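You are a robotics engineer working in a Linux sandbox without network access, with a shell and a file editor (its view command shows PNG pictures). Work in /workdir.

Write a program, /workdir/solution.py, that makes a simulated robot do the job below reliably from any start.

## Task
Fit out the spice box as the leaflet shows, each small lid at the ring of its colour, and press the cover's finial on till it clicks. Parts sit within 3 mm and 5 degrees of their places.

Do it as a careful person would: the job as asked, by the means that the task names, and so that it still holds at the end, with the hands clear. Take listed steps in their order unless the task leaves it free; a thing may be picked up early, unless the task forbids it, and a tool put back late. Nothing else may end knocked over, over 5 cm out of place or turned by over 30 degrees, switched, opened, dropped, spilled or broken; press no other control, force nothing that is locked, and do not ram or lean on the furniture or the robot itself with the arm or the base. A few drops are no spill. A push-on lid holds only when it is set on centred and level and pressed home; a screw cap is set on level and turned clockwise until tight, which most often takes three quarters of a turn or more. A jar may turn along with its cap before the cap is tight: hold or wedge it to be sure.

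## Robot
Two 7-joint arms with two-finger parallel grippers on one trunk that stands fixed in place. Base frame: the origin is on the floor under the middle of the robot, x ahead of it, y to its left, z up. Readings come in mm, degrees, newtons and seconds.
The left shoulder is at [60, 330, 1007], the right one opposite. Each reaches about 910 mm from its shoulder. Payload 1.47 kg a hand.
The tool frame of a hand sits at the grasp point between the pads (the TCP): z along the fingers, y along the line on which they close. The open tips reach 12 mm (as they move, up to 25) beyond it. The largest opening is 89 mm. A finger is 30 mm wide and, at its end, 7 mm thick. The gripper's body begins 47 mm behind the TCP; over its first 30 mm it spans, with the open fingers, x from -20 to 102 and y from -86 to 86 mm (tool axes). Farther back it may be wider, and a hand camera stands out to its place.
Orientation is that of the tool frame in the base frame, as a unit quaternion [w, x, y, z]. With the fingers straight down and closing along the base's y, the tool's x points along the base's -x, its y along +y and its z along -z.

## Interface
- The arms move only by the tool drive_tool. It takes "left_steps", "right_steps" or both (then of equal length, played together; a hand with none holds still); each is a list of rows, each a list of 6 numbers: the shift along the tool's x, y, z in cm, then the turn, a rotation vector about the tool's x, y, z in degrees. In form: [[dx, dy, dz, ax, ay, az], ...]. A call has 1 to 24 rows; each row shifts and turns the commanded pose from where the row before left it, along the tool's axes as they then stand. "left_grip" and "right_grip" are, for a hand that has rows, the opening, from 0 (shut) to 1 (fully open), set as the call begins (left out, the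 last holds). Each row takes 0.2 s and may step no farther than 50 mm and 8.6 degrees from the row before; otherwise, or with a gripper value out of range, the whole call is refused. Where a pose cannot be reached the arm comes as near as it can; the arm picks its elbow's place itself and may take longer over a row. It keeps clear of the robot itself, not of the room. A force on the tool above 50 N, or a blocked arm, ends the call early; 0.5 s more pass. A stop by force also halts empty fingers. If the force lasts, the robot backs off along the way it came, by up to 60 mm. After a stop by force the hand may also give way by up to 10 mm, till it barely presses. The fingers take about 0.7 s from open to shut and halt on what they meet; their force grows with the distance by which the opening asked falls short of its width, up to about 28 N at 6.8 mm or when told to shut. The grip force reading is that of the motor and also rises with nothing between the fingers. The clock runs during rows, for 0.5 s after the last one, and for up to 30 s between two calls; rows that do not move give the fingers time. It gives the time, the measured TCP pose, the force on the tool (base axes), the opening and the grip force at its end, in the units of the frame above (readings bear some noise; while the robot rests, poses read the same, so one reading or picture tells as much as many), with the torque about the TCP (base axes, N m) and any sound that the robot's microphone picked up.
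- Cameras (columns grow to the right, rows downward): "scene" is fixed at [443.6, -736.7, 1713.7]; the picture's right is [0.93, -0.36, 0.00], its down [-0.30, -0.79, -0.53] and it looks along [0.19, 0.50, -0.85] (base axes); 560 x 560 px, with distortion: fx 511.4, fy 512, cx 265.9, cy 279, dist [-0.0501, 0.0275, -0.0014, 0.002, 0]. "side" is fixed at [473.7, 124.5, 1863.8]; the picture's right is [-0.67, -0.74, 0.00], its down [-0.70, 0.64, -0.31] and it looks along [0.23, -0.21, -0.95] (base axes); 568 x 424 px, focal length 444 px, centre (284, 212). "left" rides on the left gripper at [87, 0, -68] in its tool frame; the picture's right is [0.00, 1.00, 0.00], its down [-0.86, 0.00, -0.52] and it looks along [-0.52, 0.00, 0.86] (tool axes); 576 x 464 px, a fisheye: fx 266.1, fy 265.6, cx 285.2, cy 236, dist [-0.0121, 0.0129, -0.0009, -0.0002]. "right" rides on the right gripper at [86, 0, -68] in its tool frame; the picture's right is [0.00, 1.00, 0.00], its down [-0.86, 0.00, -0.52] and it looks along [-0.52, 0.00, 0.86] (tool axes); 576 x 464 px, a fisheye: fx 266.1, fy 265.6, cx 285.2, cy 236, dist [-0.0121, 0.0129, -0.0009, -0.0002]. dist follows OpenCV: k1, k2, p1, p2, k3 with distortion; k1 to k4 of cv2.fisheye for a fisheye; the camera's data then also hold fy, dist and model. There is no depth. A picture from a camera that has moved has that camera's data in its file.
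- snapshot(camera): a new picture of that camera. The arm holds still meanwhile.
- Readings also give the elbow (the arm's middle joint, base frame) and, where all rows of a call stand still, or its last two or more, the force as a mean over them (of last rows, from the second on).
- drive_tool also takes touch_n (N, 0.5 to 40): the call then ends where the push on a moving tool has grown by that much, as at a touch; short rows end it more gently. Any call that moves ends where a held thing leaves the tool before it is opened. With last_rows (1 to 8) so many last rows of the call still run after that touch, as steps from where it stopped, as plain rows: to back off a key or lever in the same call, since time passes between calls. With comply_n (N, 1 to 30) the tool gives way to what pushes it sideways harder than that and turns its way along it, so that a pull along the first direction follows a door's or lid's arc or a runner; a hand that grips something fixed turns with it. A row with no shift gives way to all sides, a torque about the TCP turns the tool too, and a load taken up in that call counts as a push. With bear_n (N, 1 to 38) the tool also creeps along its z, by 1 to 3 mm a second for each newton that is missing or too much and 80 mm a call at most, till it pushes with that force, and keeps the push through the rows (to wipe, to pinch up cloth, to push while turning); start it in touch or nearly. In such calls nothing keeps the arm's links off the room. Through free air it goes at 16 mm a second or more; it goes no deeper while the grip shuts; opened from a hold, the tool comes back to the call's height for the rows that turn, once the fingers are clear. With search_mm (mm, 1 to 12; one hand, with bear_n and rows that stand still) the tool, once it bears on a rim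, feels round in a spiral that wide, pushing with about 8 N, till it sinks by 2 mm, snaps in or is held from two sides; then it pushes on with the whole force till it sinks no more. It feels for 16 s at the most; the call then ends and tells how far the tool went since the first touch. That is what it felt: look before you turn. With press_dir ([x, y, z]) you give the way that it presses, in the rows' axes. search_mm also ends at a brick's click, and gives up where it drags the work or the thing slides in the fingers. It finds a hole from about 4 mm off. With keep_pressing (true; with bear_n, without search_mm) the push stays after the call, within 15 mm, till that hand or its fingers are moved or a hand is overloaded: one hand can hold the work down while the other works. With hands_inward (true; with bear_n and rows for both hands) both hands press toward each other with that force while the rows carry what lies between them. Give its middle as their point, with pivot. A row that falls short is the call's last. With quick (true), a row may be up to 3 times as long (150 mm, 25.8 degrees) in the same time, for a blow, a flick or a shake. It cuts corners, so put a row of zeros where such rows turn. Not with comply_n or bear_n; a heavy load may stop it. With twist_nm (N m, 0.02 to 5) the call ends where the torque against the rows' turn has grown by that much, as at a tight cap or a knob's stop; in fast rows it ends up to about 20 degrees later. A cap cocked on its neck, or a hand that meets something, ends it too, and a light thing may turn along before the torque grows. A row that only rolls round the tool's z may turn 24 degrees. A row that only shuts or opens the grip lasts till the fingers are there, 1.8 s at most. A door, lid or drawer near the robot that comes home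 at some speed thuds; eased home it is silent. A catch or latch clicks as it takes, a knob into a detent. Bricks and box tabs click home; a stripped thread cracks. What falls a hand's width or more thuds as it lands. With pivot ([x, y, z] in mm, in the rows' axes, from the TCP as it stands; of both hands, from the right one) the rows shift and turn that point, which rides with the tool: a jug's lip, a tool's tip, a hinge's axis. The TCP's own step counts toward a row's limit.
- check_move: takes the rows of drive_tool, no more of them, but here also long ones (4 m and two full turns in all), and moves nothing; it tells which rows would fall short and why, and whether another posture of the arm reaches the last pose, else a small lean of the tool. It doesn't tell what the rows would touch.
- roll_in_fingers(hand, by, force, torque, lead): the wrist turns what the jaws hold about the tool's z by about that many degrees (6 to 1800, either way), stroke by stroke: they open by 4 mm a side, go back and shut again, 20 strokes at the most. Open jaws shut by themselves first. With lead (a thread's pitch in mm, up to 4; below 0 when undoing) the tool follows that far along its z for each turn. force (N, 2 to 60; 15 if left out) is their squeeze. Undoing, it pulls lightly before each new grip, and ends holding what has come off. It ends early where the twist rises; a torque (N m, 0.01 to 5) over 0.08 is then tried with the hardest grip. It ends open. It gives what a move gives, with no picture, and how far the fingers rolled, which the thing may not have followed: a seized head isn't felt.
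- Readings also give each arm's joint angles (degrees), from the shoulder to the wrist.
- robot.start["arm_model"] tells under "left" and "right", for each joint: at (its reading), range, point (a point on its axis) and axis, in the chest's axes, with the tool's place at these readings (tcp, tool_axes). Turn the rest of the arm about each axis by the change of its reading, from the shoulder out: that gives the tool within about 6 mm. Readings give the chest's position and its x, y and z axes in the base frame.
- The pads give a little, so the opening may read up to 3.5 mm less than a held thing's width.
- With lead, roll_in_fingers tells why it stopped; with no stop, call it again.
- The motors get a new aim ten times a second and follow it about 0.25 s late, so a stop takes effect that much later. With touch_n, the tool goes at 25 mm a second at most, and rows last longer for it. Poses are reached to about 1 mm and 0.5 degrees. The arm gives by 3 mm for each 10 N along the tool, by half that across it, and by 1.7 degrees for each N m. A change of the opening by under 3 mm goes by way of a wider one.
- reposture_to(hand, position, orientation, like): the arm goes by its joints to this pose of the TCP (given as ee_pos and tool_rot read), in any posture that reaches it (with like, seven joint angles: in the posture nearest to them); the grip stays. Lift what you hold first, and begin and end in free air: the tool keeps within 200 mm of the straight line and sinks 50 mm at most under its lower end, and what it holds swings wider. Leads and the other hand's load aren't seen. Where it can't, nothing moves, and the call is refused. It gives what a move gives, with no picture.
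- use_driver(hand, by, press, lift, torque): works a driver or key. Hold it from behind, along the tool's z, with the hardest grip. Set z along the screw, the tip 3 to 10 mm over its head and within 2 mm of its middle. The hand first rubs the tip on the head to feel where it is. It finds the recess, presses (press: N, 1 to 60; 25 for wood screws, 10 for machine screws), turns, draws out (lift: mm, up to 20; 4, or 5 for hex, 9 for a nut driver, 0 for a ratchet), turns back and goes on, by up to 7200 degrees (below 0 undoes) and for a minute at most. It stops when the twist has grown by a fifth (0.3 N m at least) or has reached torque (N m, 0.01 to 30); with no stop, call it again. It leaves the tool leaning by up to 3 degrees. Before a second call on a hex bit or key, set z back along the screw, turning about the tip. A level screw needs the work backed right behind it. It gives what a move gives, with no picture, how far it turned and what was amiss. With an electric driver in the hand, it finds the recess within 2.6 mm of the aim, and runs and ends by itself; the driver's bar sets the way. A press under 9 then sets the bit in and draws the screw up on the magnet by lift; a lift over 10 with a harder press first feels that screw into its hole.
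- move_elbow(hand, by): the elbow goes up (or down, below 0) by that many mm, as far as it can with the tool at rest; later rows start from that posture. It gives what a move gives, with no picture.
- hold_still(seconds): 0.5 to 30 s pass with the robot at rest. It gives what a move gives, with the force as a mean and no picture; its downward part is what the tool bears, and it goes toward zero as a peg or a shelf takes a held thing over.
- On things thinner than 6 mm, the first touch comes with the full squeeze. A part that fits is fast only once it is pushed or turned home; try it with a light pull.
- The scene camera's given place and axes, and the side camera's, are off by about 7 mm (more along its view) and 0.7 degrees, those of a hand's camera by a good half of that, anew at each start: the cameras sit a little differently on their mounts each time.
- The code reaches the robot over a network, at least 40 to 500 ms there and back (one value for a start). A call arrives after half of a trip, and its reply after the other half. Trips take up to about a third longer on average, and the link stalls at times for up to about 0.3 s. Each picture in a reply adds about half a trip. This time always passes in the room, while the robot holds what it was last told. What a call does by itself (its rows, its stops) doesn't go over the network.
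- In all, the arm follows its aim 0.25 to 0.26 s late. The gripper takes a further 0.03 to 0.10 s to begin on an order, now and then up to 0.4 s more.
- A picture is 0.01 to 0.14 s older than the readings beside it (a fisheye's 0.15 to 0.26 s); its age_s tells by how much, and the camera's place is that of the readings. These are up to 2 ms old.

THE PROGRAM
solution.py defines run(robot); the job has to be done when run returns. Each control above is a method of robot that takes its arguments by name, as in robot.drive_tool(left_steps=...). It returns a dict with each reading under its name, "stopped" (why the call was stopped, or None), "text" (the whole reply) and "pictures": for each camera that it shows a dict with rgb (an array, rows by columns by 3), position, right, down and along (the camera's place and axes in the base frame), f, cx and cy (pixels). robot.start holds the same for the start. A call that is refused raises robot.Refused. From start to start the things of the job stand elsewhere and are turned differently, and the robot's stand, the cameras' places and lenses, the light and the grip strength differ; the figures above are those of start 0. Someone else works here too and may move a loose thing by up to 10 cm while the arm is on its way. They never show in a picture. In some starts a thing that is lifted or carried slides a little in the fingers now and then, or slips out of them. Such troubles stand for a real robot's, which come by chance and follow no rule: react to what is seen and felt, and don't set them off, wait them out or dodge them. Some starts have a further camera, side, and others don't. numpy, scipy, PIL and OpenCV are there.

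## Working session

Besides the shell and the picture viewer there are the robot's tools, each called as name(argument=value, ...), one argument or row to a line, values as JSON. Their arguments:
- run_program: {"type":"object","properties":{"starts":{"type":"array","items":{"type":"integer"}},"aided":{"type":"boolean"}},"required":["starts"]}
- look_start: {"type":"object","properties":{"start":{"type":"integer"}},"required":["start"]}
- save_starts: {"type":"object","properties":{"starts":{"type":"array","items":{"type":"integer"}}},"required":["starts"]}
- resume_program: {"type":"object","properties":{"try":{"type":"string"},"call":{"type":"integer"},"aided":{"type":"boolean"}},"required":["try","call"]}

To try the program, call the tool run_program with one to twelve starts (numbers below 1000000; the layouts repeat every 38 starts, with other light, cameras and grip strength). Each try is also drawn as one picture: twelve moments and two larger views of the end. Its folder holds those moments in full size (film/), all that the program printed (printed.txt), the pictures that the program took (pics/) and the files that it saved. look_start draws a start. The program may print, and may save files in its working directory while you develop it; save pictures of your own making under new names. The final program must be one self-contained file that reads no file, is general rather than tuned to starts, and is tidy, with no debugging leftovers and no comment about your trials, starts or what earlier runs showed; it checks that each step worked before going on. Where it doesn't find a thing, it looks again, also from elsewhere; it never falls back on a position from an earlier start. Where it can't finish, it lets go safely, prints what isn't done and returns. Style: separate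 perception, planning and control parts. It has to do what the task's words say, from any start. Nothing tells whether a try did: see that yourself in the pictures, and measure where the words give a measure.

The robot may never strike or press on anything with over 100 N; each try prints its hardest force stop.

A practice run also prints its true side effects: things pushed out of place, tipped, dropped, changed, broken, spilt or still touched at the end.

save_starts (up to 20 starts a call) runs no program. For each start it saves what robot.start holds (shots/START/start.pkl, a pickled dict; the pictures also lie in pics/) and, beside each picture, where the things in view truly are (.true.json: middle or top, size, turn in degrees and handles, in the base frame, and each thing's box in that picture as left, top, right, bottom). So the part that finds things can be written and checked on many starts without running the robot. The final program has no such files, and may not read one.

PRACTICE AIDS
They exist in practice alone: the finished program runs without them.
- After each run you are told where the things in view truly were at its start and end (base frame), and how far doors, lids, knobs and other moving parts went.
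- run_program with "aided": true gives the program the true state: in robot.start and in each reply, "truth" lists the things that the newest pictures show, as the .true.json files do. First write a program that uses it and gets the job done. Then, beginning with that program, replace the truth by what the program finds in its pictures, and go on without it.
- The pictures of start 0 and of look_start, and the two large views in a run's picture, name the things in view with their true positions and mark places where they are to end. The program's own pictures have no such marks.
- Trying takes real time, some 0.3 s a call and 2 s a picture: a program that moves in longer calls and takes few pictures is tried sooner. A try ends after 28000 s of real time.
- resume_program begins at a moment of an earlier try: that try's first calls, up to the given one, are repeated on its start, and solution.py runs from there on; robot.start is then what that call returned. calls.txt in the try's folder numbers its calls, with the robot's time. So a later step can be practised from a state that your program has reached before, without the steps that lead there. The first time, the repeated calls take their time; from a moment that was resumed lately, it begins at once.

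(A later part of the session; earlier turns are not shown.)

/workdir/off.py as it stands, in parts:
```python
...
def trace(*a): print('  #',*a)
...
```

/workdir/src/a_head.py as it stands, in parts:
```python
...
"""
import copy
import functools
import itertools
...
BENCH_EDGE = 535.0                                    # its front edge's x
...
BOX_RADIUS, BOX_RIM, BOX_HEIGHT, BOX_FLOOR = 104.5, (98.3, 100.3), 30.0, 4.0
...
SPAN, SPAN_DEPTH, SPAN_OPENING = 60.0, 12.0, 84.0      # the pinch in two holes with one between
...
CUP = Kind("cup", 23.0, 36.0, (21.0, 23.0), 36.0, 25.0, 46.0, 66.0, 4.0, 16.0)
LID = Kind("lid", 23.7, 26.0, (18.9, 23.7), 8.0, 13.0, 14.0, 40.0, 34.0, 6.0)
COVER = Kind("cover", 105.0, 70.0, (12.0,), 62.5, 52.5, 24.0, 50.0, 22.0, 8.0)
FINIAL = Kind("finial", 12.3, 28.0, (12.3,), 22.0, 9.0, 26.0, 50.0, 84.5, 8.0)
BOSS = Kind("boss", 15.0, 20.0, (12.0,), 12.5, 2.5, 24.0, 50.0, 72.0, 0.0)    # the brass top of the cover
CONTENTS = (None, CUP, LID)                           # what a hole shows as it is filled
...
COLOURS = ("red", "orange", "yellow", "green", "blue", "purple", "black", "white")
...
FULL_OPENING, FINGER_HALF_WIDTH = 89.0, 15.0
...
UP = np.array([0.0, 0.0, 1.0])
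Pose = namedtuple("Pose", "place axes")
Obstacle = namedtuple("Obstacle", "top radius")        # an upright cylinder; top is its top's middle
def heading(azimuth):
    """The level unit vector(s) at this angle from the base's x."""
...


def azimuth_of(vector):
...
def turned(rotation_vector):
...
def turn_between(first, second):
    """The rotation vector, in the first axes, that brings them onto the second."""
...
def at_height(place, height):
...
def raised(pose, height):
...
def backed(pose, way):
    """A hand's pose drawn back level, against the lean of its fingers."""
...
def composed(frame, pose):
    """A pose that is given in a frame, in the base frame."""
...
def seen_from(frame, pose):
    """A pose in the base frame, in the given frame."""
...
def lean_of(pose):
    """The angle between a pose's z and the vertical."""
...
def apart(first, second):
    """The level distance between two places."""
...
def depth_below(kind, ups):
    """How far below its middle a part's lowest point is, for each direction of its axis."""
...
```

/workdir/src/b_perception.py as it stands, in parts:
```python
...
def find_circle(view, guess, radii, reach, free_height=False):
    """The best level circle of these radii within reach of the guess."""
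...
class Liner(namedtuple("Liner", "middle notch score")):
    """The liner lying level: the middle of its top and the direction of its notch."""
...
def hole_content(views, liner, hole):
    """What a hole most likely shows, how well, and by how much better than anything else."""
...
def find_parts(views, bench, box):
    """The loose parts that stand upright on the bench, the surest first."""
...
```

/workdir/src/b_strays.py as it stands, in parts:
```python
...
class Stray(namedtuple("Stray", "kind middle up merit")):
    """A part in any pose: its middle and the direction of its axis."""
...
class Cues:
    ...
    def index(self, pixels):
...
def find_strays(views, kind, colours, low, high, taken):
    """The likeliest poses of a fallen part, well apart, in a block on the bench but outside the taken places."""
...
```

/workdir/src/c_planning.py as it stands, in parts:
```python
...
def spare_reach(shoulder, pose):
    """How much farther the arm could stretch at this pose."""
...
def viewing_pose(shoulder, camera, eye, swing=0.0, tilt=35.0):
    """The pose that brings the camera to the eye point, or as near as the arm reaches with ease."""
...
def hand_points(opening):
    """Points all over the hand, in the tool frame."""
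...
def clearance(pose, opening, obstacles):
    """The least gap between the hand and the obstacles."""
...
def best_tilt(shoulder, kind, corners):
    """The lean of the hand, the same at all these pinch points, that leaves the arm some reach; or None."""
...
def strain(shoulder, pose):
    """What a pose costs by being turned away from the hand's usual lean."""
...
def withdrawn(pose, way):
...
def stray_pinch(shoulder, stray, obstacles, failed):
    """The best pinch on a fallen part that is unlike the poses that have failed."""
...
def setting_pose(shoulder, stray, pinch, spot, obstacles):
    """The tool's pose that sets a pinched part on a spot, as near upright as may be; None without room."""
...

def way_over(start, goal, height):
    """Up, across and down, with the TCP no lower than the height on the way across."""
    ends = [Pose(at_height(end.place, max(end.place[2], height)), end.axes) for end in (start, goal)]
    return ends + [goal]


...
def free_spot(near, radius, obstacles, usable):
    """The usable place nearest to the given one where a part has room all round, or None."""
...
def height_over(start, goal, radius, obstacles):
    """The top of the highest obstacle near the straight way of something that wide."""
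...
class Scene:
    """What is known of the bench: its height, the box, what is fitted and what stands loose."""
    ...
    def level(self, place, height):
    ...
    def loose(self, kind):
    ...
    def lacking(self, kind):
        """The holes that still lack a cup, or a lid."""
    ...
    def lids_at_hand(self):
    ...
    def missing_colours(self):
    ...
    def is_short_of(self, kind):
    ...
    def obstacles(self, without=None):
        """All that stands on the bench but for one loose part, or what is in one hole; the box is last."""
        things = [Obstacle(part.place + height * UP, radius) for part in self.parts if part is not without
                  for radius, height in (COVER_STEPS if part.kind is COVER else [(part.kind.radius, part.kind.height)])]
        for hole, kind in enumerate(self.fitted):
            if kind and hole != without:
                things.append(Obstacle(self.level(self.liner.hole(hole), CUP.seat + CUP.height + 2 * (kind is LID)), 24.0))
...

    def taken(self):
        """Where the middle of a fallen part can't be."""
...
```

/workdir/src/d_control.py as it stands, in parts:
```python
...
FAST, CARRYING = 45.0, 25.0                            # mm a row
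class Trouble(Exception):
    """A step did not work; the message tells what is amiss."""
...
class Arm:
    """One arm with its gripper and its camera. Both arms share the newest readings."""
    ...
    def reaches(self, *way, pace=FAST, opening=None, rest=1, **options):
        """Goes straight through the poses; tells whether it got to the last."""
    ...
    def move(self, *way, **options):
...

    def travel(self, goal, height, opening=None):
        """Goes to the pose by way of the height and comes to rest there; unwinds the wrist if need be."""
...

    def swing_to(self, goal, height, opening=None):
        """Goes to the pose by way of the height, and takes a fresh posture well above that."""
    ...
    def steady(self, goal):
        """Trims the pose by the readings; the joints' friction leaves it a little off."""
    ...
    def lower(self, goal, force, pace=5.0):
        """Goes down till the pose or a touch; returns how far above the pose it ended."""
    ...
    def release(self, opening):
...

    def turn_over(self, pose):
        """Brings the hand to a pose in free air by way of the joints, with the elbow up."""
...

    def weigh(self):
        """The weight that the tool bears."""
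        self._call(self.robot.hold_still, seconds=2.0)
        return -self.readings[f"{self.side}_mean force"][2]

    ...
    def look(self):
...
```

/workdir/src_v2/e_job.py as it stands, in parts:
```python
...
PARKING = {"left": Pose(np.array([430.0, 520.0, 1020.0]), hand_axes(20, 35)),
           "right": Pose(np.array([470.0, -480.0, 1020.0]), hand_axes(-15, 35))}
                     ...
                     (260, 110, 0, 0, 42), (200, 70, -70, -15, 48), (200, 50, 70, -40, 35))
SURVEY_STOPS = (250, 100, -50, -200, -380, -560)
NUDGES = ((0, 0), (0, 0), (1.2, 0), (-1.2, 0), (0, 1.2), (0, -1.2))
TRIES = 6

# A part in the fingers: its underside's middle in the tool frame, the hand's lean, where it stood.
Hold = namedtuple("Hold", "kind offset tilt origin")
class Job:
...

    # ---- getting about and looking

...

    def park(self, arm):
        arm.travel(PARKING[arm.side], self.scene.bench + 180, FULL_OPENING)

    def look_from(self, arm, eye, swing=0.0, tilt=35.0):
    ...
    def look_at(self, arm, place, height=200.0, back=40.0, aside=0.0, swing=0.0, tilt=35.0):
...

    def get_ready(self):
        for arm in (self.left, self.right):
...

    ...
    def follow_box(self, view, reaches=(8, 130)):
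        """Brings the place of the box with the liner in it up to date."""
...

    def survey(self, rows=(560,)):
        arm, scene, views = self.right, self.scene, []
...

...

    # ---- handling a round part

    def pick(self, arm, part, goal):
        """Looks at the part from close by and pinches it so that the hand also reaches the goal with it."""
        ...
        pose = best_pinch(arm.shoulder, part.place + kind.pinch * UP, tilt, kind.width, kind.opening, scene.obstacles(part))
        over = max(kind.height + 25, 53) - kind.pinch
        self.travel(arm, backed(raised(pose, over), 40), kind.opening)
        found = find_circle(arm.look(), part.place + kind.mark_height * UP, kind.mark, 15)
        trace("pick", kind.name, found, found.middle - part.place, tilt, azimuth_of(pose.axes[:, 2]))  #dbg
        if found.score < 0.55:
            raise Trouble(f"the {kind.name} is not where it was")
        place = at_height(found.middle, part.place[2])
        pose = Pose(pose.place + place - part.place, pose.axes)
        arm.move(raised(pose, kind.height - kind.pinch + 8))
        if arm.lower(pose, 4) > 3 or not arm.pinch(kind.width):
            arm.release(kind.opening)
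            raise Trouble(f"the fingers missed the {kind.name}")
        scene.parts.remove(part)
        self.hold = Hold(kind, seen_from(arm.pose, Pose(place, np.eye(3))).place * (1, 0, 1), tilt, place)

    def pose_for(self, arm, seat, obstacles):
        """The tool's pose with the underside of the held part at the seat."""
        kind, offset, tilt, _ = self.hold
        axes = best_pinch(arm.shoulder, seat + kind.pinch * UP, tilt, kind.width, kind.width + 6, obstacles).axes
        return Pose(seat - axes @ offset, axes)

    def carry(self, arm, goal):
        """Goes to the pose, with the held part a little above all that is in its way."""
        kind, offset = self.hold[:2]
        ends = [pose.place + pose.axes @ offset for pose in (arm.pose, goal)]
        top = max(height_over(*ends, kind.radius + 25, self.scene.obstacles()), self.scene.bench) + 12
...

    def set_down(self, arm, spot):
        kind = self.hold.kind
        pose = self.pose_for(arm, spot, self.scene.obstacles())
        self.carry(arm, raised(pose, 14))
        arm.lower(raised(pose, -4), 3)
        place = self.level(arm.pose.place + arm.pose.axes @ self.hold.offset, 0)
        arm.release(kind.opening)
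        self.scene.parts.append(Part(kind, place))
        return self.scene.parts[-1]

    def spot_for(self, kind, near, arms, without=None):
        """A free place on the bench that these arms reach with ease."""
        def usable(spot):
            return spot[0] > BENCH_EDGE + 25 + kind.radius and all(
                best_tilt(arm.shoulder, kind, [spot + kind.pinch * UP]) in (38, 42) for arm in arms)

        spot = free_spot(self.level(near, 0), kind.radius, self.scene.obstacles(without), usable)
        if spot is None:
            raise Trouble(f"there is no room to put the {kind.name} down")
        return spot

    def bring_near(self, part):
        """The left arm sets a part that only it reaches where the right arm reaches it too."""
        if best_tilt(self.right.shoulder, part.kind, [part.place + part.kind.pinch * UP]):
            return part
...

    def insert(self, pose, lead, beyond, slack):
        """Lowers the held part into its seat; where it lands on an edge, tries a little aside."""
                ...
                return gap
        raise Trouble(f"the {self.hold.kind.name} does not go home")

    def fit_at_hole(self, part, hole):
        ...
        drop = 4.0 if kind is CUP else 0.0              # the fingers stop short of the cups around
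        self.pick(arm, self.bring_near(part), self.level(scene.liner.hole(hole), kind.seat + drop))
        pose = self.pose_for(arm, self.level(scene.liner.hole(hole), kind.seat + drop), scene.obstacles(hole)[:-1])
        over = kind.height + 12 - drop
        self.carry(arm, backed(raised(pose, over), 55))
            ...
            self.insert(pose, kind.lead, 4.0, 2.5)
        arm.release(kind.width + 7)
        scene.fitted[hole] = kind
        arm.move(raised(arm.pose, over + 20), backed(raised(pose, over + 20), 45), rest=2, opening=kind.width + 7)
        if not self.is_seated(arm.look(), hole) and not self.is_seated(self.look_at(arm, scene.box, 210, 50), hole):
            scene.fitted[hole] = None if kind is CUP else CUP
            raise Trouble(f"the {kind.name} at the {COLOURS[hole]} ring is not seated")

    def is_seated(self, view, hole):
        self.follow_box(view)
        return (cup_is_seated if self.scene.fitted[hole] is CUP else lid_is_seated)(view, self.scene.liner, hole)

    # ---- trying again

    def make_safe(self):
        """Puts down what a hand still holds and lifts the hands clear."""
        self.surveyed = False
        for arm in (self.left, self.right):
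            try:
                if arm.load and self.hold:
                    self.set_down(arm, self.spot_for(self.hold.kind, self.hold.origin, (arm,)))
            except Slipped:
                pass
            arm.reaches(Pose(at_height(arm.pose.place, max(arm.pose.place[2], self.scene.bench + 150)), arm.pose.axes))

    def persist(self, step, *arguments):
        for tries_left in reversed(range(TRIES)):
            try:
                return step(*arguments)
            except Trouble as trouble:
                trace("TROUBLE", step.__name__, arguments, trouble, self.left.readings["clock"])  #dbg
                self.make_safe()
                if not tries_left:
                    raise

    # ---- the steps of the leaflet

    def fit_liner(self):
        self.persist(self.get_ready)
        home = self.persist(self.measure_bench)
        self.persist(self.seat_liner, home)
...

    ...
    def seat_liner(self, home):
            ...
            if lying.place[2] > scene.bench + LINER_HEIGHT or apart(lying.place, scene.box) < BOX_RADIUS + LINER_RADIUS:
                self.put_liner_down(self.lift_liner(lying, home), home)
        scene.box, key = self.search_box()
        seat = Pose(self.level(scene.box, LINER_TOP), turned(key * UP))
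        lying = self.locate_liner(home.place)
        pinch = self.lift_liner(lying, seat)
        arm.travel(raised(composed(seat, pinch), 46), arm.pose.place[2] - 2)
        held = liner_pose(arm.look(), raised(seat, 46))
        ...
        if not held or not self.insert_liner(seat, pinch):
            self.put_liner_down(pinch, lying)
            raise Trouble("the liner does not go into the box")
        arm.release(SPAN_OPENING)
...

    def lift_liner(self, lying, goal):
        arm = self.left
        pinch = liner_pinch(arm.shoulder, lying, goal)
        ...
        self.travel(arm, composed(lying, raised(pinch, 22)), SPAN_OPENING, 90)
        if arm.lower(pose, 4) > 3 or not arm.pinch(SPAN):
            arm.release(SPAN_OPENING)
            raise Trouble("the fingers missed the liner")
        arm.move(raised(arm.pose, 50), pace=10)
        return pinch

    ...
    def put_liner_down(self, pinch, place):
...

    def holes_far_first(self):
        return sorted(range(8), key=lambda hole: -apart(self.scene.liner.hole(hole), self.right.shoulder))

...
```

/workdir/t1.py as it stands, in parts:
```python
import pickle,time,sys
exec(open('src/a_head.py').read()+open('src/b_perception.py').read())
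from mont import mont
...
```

```bash
cd /workdir && cat > ed.py <<'EOF'
def edit(path, pairs):
    s=open(path).read()
    for a,b in pairs:
        if isinstance(a,tuple):
            i=s.index(a[0]); j=s.index(a[1],i) if a[1] else len(s); s=s[:i]+b+s[j:]
        else:
            assert s.count(a)==1,(path,a,s.count(a)); s=s.replace(a,b)
    open(path,'w').write(s)
EOF
python3 - <<'EOF'
from ed import edit
edit('src/c_planning.py',[
 ("            if kind and hole != without:","            if kind and hole != without and not self.covered:"),
 ("    def taken(self):",'''    def top_near(self, place):
        """The height over the bench of the tallest thing round a place."""
        return height_over(place, place, 200, self.obstacles() + [Obstacle(self.level(place, 30), 0)]) - self.bench

    def taken(self):'''),
 ("def way_over(",'''def hang(start, goal):
    """How far the hand gets below its TCP as it turns from one pose to another."""
    turn = turn_between(start.axes, goal.axes)
    return -min((hand_points(FULL_OPENING) @ (start.axes @ turned(share * turn))[2]).min() for share in np.linspace(0, 1, 9))


def way_over('''),
])
edit('src/e_job.py',[
 ("SURVEY_STOPS = (250, 100, -50, -200, -380, -560)\n",'''# Way back, way aside, swing and tilt of the views from round a place.
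ROUND_VIEWS = ((10, 0, 0, 35), (50, -95, 0, 38), (50, 95, 0, 38), (125, 0, 0, 44))
SURVEY_STOPS = (250, 100, -50, -200, -380, -560)
SEARCH_HALF = 120.0                                    # half the width of a block that is searched for fallen parts
SEARCH_PLACES = [np.array([x, y, 0.0]) for x in (640, 850) for y in (-580, -370, -160, 50, 260)]
'''),
 (("# A part in the fingers","    # ---- getting about"),'''# A part in the fingers, its underside's middle in the tool frame, and the hand's lean.
Hold = namedtuple("Hold", "part offset tilt")


class Job:
    def __init__(self, robot):
        readings = dict(robot.start)
        self.left, self.right = (Arm(robot, side, readings) for side in ("left", "right"))
        self.scene = Scene()
        self.level = self.scene.level
        self.hold = None
        self.put_back = None                           # puts down what the fingers hold
        self.stocked = None                            # the kind of part whose places are up to date
        self.lost = None                               # where a part last got out of hand
        self.failed = []                               # the pinches that missed a fallen part

'''),
 (("    def travel(self","    def park"),'''    def make_room(self, arm):
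        other = self.left if arm is self.right else self.right
        if apart(other.pose.place, PARKING[other.side].place) > 30:
            self.park(other)

    def travel(self, arm, goal, opening=None, height=112.0):
        self.make_room(arm)
        arm.travel(goal, self.scene.bench + height + COVER.seat * self.scene.covered, opening)

'''),
 ("    def get_ready(self):",'''    def look_round(self, place, height):
        """Views of a place from several sides, with the fingers above that height."""
        arm = self.left if place[1] > 60 else self.right
        return [self.look_at(arm, place, height + 135, *stance) for stance in ROUND_VIEWS]

    def get_ready(self):'''),
 (("    def survey(self","    # ---- handling"),'''    def inspect(self):
        """Brings what the holes hold up to date; returns the holes that can't be made out."""
        scene, unclear = self.scene, []
        self.follow_box(self.look_at(self.right, scene.box, 240, 20))
        views = self.look_round(scene.box, 95)
        for hole in range(8):
            content, merit, lead = hole_content(views, scene.liner, hole)
            if merit > 0.6 and lead > 0.05:
                scene.fitted[hole] = content
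            else:
                unclear.append(hole)
            scene.plain[hole] = merit > 0.7 and hole not in unclear
        return unclear

    def survey(self, rows=(560,)):
        """Finds the parts that stand on the bench; returns those that stand where none did before."""
        scene, before = self.scene, self.scene.parts
        views = [self.look_from(self.right, self.level((x, y), 265)) for x in rows for y in SURVEY_STOPS]
        scene.parts = find_parts(views, scene.bench, scene.box)
        return [part for part in scene.parts if all(apart(part.place, old.place) > 8 for old in before)]

    # ---- finding parts that have fallen, and standing them up

    def strays_in(self, kind, low, high, height):
        """The likeliest poses of a fallen part with its middle in a block; a cover is known by its boss."""
        scene = self.scene
        missed = [Obstacle(self.level(place, 200), 15.0) for place, _ in self.failed
                  if sum(apart(place, other) < 10 for other, _ in self.failed) > 2]
        views = self.look_round((low + high) / 2, height)
        return find_strays(views, BOSS if kind is COVER else kind, scene.missing_colours(), low, high, scene.taken() + missed)

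    def examine(self, kind, middle):
        """The pose of a part that seems to have its middle at this place, from close by; or None."""
        height = max(self.scene.top_near(middle), middle[2] - self.scene.bench + 30, 65)
        strays = self.strays_in(kind, self.level(middle - 15, 0), middle + 15, height)
        if not strays or strays[0].merit < 0.5:
            return None
        stray = strays[0]
        return stray._replace(kind=kind, middle=stray.middle - (kind.height - stray.kind.height) / 2 * stray.up)

    def search_stray(self, kind, places):
        for place in places:
            height = self.scene.top_near(place) + (75 if kind is COVER else 45)
            strays = self.strays_in(kind, self.level(place - SEARCH_HALF, 0), self.level(place + SEARCH_HALF, height - 15), height)
            for rough in strays[:3]:
                stray = self.examine(kind, rough.middle) if rough.merit > 0.35 else None
                if stray:
                    return stray
        return None

    def next_stray(self, kind):
        """Surveys the bench; returns a part of this kind that has to be stood up, if there is one."""
        scene = self.scene
        new = [part for part in self.survey() if part.kind is kind]
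        for part in new if self.lost is not None else ():
            scene.parts.remove(part)
            stray = self.examine(kind, part.place + (kind.height - 10 if kind is COVER else kind.height / 2) * UP)
            if stray and lean_of(stray.pose) > 20:
                return stray
            scene.parts.append(part)
        if not scene.is_short_of(kind):
            return None
        stray = self.search_stray(kind, [place for place in (self.lost, scene.box) if place is not None])
        if stray is None:
            self.survey((560, 720))
        return stray or self.search_stray(kind, SEARCH_PLACES if scene.is_short_of(kind) else ())

    def stand_up(self, stray):
        """Pinches a fallen part across its axis, turns it as near upright as the hand can and sets it on the bench."""
        scene, kind = self.scene, stray.kind
        obstacles = scene.obstacles() + [Obstacle(self.level(stray.middle, 0), np.inf)]
        failed = [pose for _, pose in self.failed]
        arm, pinch = min(((arm, stray_pinch(arm.shoulder, stray, obstacles, failed)) for arm in (self.right, self.left)),
                         key=lambda choice: choice[1].cost)
        if pinch.pose is None:
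            raise Trouble(f"the fallen {kind.name} is out of reach")
        spot = self.spot_for(kind, (630, stray.middle[1]), (arm,), room=15,
                             suits=lambda spot: setting_pose(arm.shoulder, stray, pinch, spot, obstacles[:-1]))
        setting, opening = setting_pose(arm.shoulder, stray, pinch, spot, obstacles[:-1]), pinch.width + 16
        trace("stand up", kind.name, stray.middle, lean_of(stray.pose), azimuth_of(stray.up), stray.merit, arm.side, "cost", pinch.cost, "w", pinch.width, "z", pinch.pose.axes[:, 2], "x", pinch.pose.axes[:, 0], "spot", spot, "z", setting.axes[:, 2], "x", setting.axes[:, 0], "left", lean_of(composed(setting, seen_from(pinch.pose, stray.pose))))  #dbg
        self.lost, self.put_back = stray.middle, None
        self.failed.append((stray.middle, pinch.pose))
        self.make_room(arm)
        arm.swing_to(withdrawn(pinch.pose, 50), max(stray.middle[2], scene.bench + scene.top_near(stray.middle)) + 70, opening)
        arm.lower(pinch.pose, 4)
        if not arm.pinch(pinch.width):
            arm.release(opening)
            arm.reaches(withdrawn(arm.pose, 40), pace=10)
            raise Trouble(f"the fingers missed the fallen {kind.name}")
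        self.failed.pop()
        top = max(height_over(stray.middle, spot, 100 + kind.radius, obstacles), stray.middle[2] - depth_below(kind, stray.up))
        arm.move(raised(arm.pose, 25), pace=8)
        arm.travel(raised(setting, 25), top + 15 + max(hang(arm.pose, setting), 35 + kind.height))
        arm.lower(raised(setting, -15), 3)
        arm.release(opening + 4)
        arm.move(withdrawn(arm.pose, 40), pace=15)
        self.lost = spot
        arm.swing_to(viewing_pose(arm.shoulder, arm.mount.place, self.level(spot, 265)), scene.bench + 150)

    def take_stock(self, kind):
        """Brings the places of the parts up to date, and stands up those of a kind that have fallen."""
        if self.stocked is kind:
            return
        for _ in range(TRIES):
            if kind in CONTENTS:
                self.inspect()
            stray = self.next_stray(kind)
            if stray is None:
                break
            self.stand_up(stray)
        self.stocked, self.lost = kind, None

    def find(self, kind):
        """The loose part of a kind that is nearest to the box."""
        self.take_stock(kind)
        if not self.scene.loose(kind):
            raise Trouble(f"no loose {kind.name} is to be seen")
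        return min(self.scene.loose(kind), key=lambda part: apart(part.place, self.scene.box))

'''),
 (("        over = max(kind.height + 25, 53)","    def pose_for"),'''        over = max(kind.height + 25, 53) - kind.pinch
        self.travel(arm, backed(raised(pose, over), 40), kind.opening)
        found = find_circle(arm.look(), part.place + kind.mark_height * UP, kind.mark, 15)
        trace("pick", kind.name, found, found.middle - part.place, tilt, azimuth_of(pose.axes[:, 2]))  #dbg
        scene.parts.remove(part)
        self.lost = part.place
        if found.score < 0.55:
            raise Trouble(f"the {kind.name} is not where it was")
        place = at_height(found.middle, part.place[2])
        pose = Pose(pose.place + place - part.place, pose.axes)
        arm.move(raised(pose, kind.height - kind.pinch + 8))
        if arm.lower(pose, 4) > 3.5 or not arm.pinch(kind.width):
            arm.release(kind.opening)
            raise Trouble(f"the fingers missed the {kind.name}")
        self.hold = Hold(part, seen_from(arm.pose, Pose(place, np.eye(3))).place * (1, 0, 1), tilt)
        self.put_back = lambda: self.set_down(arm, self.spot_for(kind, place, (arm,)))

'''),
 ("        kind, offset, tilt, _ = self.hold\n","        kind, offset, tilt = self.hold.part.kind, self.hold.offset, self.hold.tilt\n"),
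 ("        kind, offset = self.hold[:2]\n","        kind, offset = self.hold.part.kind, self.hold.offset\n"),
 (("    def set_down(","    def bring_near"),'''    def set_down(self, arm, spot):
        part = self.hold.part
        pose = self.pose_for(arm, spot, self.scene.obstacles())
        self.carry(arm, raised(pose, 14))
        arm.lower(raised(pose, -4), 3)
        part.place = self.level(arm.pose.place + arm.pose.axes @ self.hold.offset, 0)
        arm.release(part.kind.opening)
        self.scene.parts.append(part)

    def spot_for(self, kind, near, arms, without=None, room=0, suits=lambda spot: True):
        """A free place on the bench that these arms reach with ease."""
        def usable(spot):
            tilts = (best_tilt(arm.shoulder, kind, [spot + kind.pinch * UP]) for arm in arms)
            return spot[0] > BENCH_EDGE + 25 + kind.radius + room and all(tilt in (38, 42) for tilt in tilts) and suits(spot)

        spot = free_spot(self.level(near, 0), kind.radius + room, self.scene.obstacles(without), usable)
        if spot is None:
            raise Trouble(f"there is no room to put the {kind.name} down")
        return spot

'''),
 (("        if best_tilt(self.right.shoulder, part.kind","    def insert("),'''        if not best_tilt(self.right.shoulder, part.kind, [part.place + part.kind.pinch * UP]):
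            spot = self.spot_for(part.kind, part.place, (self.left, self.right), part)
            self.pick(self.left, part, spot)
            self.set_down(self.left, spot)

'''),
 ("{self.hold.kind.name}","{self.hold.part.kind.name}"),
 ("        self.pick(arm, self.bring_near(part), self.level(scene.liner.hole(hole), kind.seat + drop))\n",
  "        self.bring_near(part)\n        self.pick(arm, part, self.level(scene.liner.hole(hole), kind.seat + drop))\n"),
 (("        arm.release(kind.width + 7)","    # ---- the steps"),'''        arm.release(kind.width + 7)
        self.lost = scene.liner.hole(hole)
        arm.move(raised(arm.pose, over + 20), backed(raised(pose, over + 20), 45), rest=2, opening=kind.width + 7)
        content, merit, lead = hole_content([arm.look()], scene.liner, hole)
        if content is kind and merit > 0.65 and lead > 0.1:
            scene.fitted[hole] = kind
        else:
            self.inspect()
        if scene.fitted[hole] is not kind:
            raise Trouble(f"the {kind.name} at the {COLOURS[hole]} ring is not seated")
        self.lost = None

    # ---- trying again

    def make_safe(self, trouble):
        """Puts down what a hand still holds and lifts the hands clear."""
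        self.stocked = None
        if isinstance(trouble, Slipped):
            self.lost = trouble.place
        for arm in (self.left, self.right):
            try:
                if arm.load:
                    put_back, self.put_back = self.put_back, None
                    (put_back or (lambda: arm.let_go(self.scene.bench)))()
            except Trouble as more:
                self.make_safe(more)
            arm.reaches(Pose(at_height(arm.pose.place, max(arm.pose.place[2], self.scene.bench + 160)), arm.pose.axes))

    def persist(self, step, *arguments):
        for tries_left in reversed(range(TRIES)):
            try:
                return step(*arguments)
            except Trouble as trouble:
                trace("TROUBLE", step.__name__, trouble, getattr(trouble, "place", ""), self.left.readings["clock"])  #dbg
                self.make_safe(trouble)
                if not tries_left:
                    raise

'''),
 ("                self.put_liner_down(self.lift_liner(lying, home), home)\n","                self.put_liner_down(self.lift_liner(lying, home, home), home)\n"),
 ("        pinch = self.lift_liner(lying, seat)\n","        pinch = self.lift_liner(lying, seat, lying)\n"),
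 ("            self.put_liner_down(pinch, lying)\n",""),
 ("    def lift_liner(self, lying, goal):\n",'''    def lift_liner(self, lying, goal, refuge):
        """Lifts the liner by a pinch that reaches the goal; in case of trouble it is put down at the refuge."""
'''),
 ("        arm.move(raised(arm.pose, 50), pace=10)\n        return pinch","        self.put_back = lambda: self.put_liner_down(pinch, refuge)\n        arm.move(raised(arm.pose, 50), pace=10)\n        return pinch"),
 ("        if arm.lower(pose, 4) > 3 or not arm.pinch(SPAN):","        if arm.lower(pose, 4) > 3.5 or not arm.pinch(SPAN):"),
 (("    def holes_far_first",None),'''    def fill_holes(self, kind):
        for _ in range(2 * len(COLOURS)):
            if not self.scene.lacking(kind):
                return
            self.persist(self.fit_next)
        raise Trouble(f"the {kind.name}s don't stay in their places")

    def fit_next(self):
        """Fits a cup, or once all cups are in, a lid; the far holes come first."""
        scene = self.scene
        self.take_stock(CUP if scene.lacking(CUP) else LID)
        if scene.lacking(CUP):
            parts = dict.fromkeys(scene.lacking(CUP), self.find(CUP))
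        else:
            parts = scene.lids_at_hand()
        if parts:
            hole = max(parts, key=lambda hole: apart(scene.liner.hole(hole), self.right.shoulder))
            self.fit_at_hole(parts[hole], hole)
        elif scene.lacking(LID) and self.stocked is LID:
            raise Trouble(f"the {COLOURS[scene.lacking(LID)[0]]} lid is not to be seen")

    def seat_cover(self):
        arm, scene = self.right, self.scene
        self.take_stock(COVER)
        for hole in self.inspect():
            scene.fitted[hole] = CUP
        if scene.lacking(LID):
            self.fill_holes(LID)
            raise Trouble("a lid was out of its place")
        view = self.look_at(arm, scene.box, 230, 10)
        self.follow_box(view)
        rim = find_circle(view, scene.box, BOX_RIM, 3)
        trace("rim", rim, scene.liner)  #dbg
        seat = self.level((rim.middle + scene.box) / 2, COVER.seat)
        self.pick(arm, self.find(COVER), seat)
        pose = self.pose_for(arm, seat, [])
        self.carry(arm, raised(pose, LID.seat + LID.height + 12 - COVER.seat))
        self.insert(pose, COVER.lead + 4, 4.0, 2.5)
        arm.release(COVER.opening)
        arm.move(raised(arm.pose, 50))
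        self.lost = seat
        if apart(self.locate_boss(), seat) > 4:
            raise Trouble("the cover is not seated")
        scene.covered, self.lost = True, None

    def locate_boss(self):
        """The middle of the boss's top, from two views that agree only if the cover is right down on the box."""
        arm, scene = self.right, self.scene
        view, height = self.look_at(arm, scene.box, 250, 10), COVER.seat + COVER.mark_height
        boss = find_circle(view, self.level(scene.box, height), COVER.mark, 10)
        if boss.score < 0.55:
            rim = find_circle(view, self.level(scene.box, COVER.seat + 10), (BOX_RADIUS,), 130)
            boss = find_circle(self.look_at(arm, rim.middle, 250, 10), self.level(rim.middle, height), COVER.mark, 15)
        again = find_circle(self.look_at(arm, boss.middle, 240, 100, 0, 0, 42), boss.middle, COVER.mark, 5)
        trace("boss", boss, again.score, again.middle - boss.middle, boss.middle - scene.box)  #dbg
        if min(boss.score, again.score) < 0.5 or apart(boss.middle, again.middle) > 1.8:
            raise Trouble("the cover is not seated")
        return boss.middle

    def press_finial(self):
        arm, scene = self.right, self.scene
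        scene.box = self.level(self.locate_boss(), BOX_HEIGHT)
        finial, seat = self.find(FINIAL), self.level(scene.box, FINIAL.seat)
        self.bring_near(finial)
        self.pick(arm, finial, seat)
        pose = self.pose_for(arm, seat, [])
        self.carry(arm, backed(raised(pose, 22), 50))
        boss = find_circle(arm.look(), seat, COVER.mark, 8)
        trace("boss", boss)  #dbg
        if boss.score < 0.55:
            raise Trouble("the cover's pin is not where it was")
        pose = Pose(boss.middle - pose.axes @ self.hold.offset, pose.axes)
        arm.move(raised(pose, 22), raised(pose, 13), pace=CARRYING)
        arm.heard, start, weight = "", 13.0, arm.weigh()
        for nudge, force in zip(NUDGES, (12, 16, 16, 16, 16, 20)):
            goal = Pose(pose.place + at_height(nudge, 0), pose.axes)
            arm.steady(raised(goal, start))
            lifts_cover = start < 13 and arm.weigh() > weight + 1.8
            gap = arm.lower(raised(goal, -14), force, 3) - 14
            trace("finial gap", gap, arm.heard, weight, lifts_cover)  #dbg
            if lifts_cover or "snap" in arm.heard or "click" in arm.heard:
                arm.release(FINIAL.opening)
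                self.look_at(arm, seat, 270, 10)  #dbg
                self.look_at(arm, seat, 220, 160, 0, 0, 65)  #dbg
                return
            start = max(gap, 0.0) + 4.0
        raise Trouble("the finial does not click")


def run(robot):
    job = Job(robot)
    steps = {"liner": job.fit_liner, "cups": lambda: job.fill_holes(CUP), "lids": lambda: job.fill_holes(LID),
             "cover": lambda: job.persist(job.seat_cover), "finial": lambda: job.persist(job.press_finial)}
    try:
        for name in list(steps):
            steps[name]()
            del steps[name]
    except Trouble as trouble:
        print(f"Not done: {', '.join(steps)}; {trouble}.")
    for arm in (job.right, job.left):
        with contextlib.suppress(Trouble):
            job.park(arm)
'''),
])
edit('src/a_head.py',[("import copy\n","import contextlib\nimport copy\n")])
edit('src/d_control.py',[
 ("    def turn_over(",'''    def let_go(self, bench):
        """Lowers what the fingers hold onto whatever is beneath, and opens them."""
        self.lower(Pose(at_height(self.pose.place, bench), self.pose.axes), 3)
        self.release(min(self.opening + 18, FULL_OPENING))

    def turn_over('''),
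 ('''        return -self.readings[f"{self.side}_mean force"][2]''','''        trace({k: v for k, v in self.readings.items() if "force" in k})  #dbg
        return -self.readings[f"{self.side}_force"][2]'''),
])
EOF
cat > t13.py <<'EOF'
from off import *
sc=Scene(); sc.bench=740; sc.liner=Liner(np.array([769,-150,760.]),1,1); sc.box=np.array([769,-150,770.])
S={'r':np.array([60,-330,1007.]),'l':np.array([60,330,1007.])}
def up(t,a): return heading(a)*np.sin(np.radians(t))+UP*np.cos(np.radians(t))
def plan(kind,c,t,a,fitted):
    sc.fitted=[{'-':None,'c':CUP,'l':LID}[x] for x in fitted]
    st=Stray(kind,np.array(c,float),up(t,a),1); ob=sc.obstacles()+[Obstacle(sc.level(c,0),np.inf)]
    t0=time.time(); side,p=min(((k,stray_pinch(s,st,ob,[])) for k,s in S.items()),key=lambda x:x[1].cost)
    if p.pose is None: print(kind.name,c,t,a,'NONE'); return
    spot=free_spot(sc.level((630,c[1]),0),kind.radius+15,ob[:-1],lambda s:s[0]>575+kind.radius and setting_pose(S[side],st,p,s,ob[:-1]))
    q=setting_pose(S[side],st,p,spot,ob[:-1])
    print(kind.name,c,t,a,side,f'cost {p.cost:.1f} w{p.width} z',p.pose.axes[:,2],'x',p.pose.axes[:,0],f'gap {clearance(p.pose,p.width+16,ob):.0f} reach {spare_reach(S[side],p.pose):.0f} strain {strain(S[side],p.pose):.1f}|',spot[:2],'z',q.axes[:,2],'x',q.axes[:,0],f'left {lean_of(composed(q,seen_from(p.pose,st.pose))):.0f} hang {hang(p.pose,q):.0f} {time.time()-t0:.0f}s')
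for a in (0,60,146,180,-100): plan(CUP,(639,-70,763),90,a,'c-------')
plan(CUP,(728,-204,772),42,94,'cc---ccc'); plan(CUP,(805,-152,786),39,-133,'c-------'); plan(CUP,(700,-60,758),180,0,'c-------')
plan(LID,(654,-80,753),136,142,'cccccccc'); plan(LID,(654,-80,753),136,0,'cccccccc'); plan(LID,(722,-257,764),66,-113,'llccclll'); plan(LID,(702,-150,790),25,152,'lllcllll'); plan(LID,(808,-221,778),19,113,'lccccclc')
for a in (0,90,180): plan(FINIAL,(640,-200,753),85,a,'llllllll')
plan(COVER,(790,-270,800),18,-90,'llllllll')
EOF
python3 t13.py
```

```text
cup (639, -70, 763) 90 0 r cost 6.2 w46.0 z [-0.17  0.02 -0.98] x [ 0.98  0.   -0.17] gap 11 reach 50 strain 0.7| [615. -70.] z [ 0.73  0.42 -0.53] x [0.46 0.26 0.85] left 22 hang 23 11s
cup (639, -70, 763) 90 60 l cost 5.6 w46.0 z [-0.12 -0.51 -0.85] x [ 0.51  0.71 -0.49] gap 7 reach 56 strain 4.1| [615. -70.] z [ 0.73 -0.42 -0.53] x [ 0.46 -0.26  0.85] left 2 hang 35 11s
cup (639, -70, 763) 90 146 l cost 5.8 w46.0 z [ 0.64 -0.42 -0.64] x [ 0.52 -0.37  0.77] gap 9 reach 178 strain 0.3| [615. -70.] z [-0.25 -0.43 -0.87] x [ 0.43  0.75 -0.5 ] left 10 hang 30 11s
cup (639, -70, 763) 90 180 r cost 6.0 w46.0 z [ 0.77  0.01 -0.64] x [ 0.64 -0.02  0.77] gap 9 reach 236 strain 0.5| [615. -70.] z [-0.   -0.5  -0.87] x [ 0.    0.87 -0.5 ] left 10 hang 30 12s
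cup (639, -70, 763) 90 -100 l cost 7.0 w46.0 z [ 0.33  0.29 -0.9 ] x [-0.06 -0.94 -0.33] gap 5 reach 40 strain 2.2| [615. -70.] z [ 0.73 -0.42 -0.53] x [ 0.46 -0.26  0.85] left 12 hang 34 11s
cup (728, -204, 772) 42 94 r cost 17.5 w46.0 z [ 0.14 -0.04 -0.99] x [ 0.09  1.   -0.02] gap 1 reach 81 strain 2.4| [ 615. -219.] z [ 0.62  0.17 -0.77] x [0.74 0.2  0.64] left 0 hang 26 19s
cup (805, -152, 786) 39 -133 r cost 1.3 w46.0 z [ 0.32  0.37 -0.87] x [0.66 0.58 0.48] gap 6 reach 56 strain 0.4| [ 600. -152.] z [-0.17 -0.04 -0.98] x [ 0.95  0.25 -0.17] left 0 hang 21 12s
cup (700, -60, 758) 180 0 r cost 29.2 w46.0 z [ 0.43 -0.48 -0.77] x [-0.51  0.57 -0.64] gap 4 reach 63 strain 5.8| [615. -60.] z [ 0.73  0.42 -0.53] x [0.46 0.26 0.85] left 82 hang 36 13s
lid (654, -80, 753) 136 142 l cost 16.9 w47.0 z [ 0.71 -0.43 -0.56] x [ 0.43 -0.36  0.83] gap 9 reach 154 strain 0.4| [615. -80.] z [-0.25 -0.43 -0.87] x [ 0.43  0.75 -0.5 ] left 50 hang 31 6s
lid (654, -80, 753) 136 0 r cost 19.8 w47.0 z [-0.09  0.18 -0.98] x [ 0.98 -0.15 -0.12] gap 7 reach 78 strain 0.8| [615. -80.] z [ 0.73  0.42 -0.53] x [0.46 0.26 0.85] left 72 hang 27 6s
lid (722, -257, 764) 66 -113 r cost 3.3 w14.0 z [ 0.3   0.78 -0.56] x [0.37 0.44 0.82] gap 8 reach 119 strain 1.6| [ 630. -257.] z [-0.17 -0.   -0.98] x [ 0.98  0.   -0.17] left 0 hang 31 6s
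lid (702, -150, 790) 25 152 l cost 1.8 w14.0 z [ 0.37 -0.2  -0.91] x [ 0.81 -0.41  0.42] gap 5 reach 30 strain 0.0| [ 600. -120.] z [ 0. -0. -1.] x [ 0.71 -0.71  0.  ] left 0 hang 18 6s
lid (808, -221, 778) 19 113 r cost 20.4 w14.0 z [ 0.42 -0.42 -0.8 ] x [ 0.79 -0.27  0.55] gap 1 reach 43 strain 0.6| [ 615. -221.] z [ 0.33  0.09 -0.94] x [0.91 0.24 0.34] left 0 hang 29 9s
finial (640, -200, 753) 85 0 r cost 6.9 w26.0 z [-0.09  0.02 -1.  ] x [ 1.    0.   -0.09] gap 6 reach 105 strain 0.4| [ 615. -200.] z [ 0.82  0.22 -0.53] x [0.51 0.14 0.85] left 22 hang 21 5s
finial (640, -200, 753) 85 90 r cost 15.8 w26.0 z [ 0.25  0.08 -0.96] x [0.   1.   0.09] gap 2 reach 197 strain 2.4| [ 615. -200.] z [ 0.82  0.22 -0.53] x [0.51 0.14 0.85] left 32 hang 32 7s
finial (640, -200, 753) 85 180 r cost 5.2 w26.0 z [ 0.82  0.01 -0.57] x [ 0.57 -0.02  0.82] gap 7 reach 281 strain 0.4| [ 615. -200.] z [-0.13  0.48 -0.87] x [ 0.22 -0.84 -0.5 ] left 0 hang 30 6s
cover (790, -270, 800) 18 -90 r cost 1.2 w24.0 z [ 0.17  0.34 -0.93] x [0.97 0.13 0.23] gap 28 reach 36 strain 0.2| [ 690. -390.] z [ 0.17  0.   -0.98] x [0.98 0.   0.17] left 0 hang 30 1s
```

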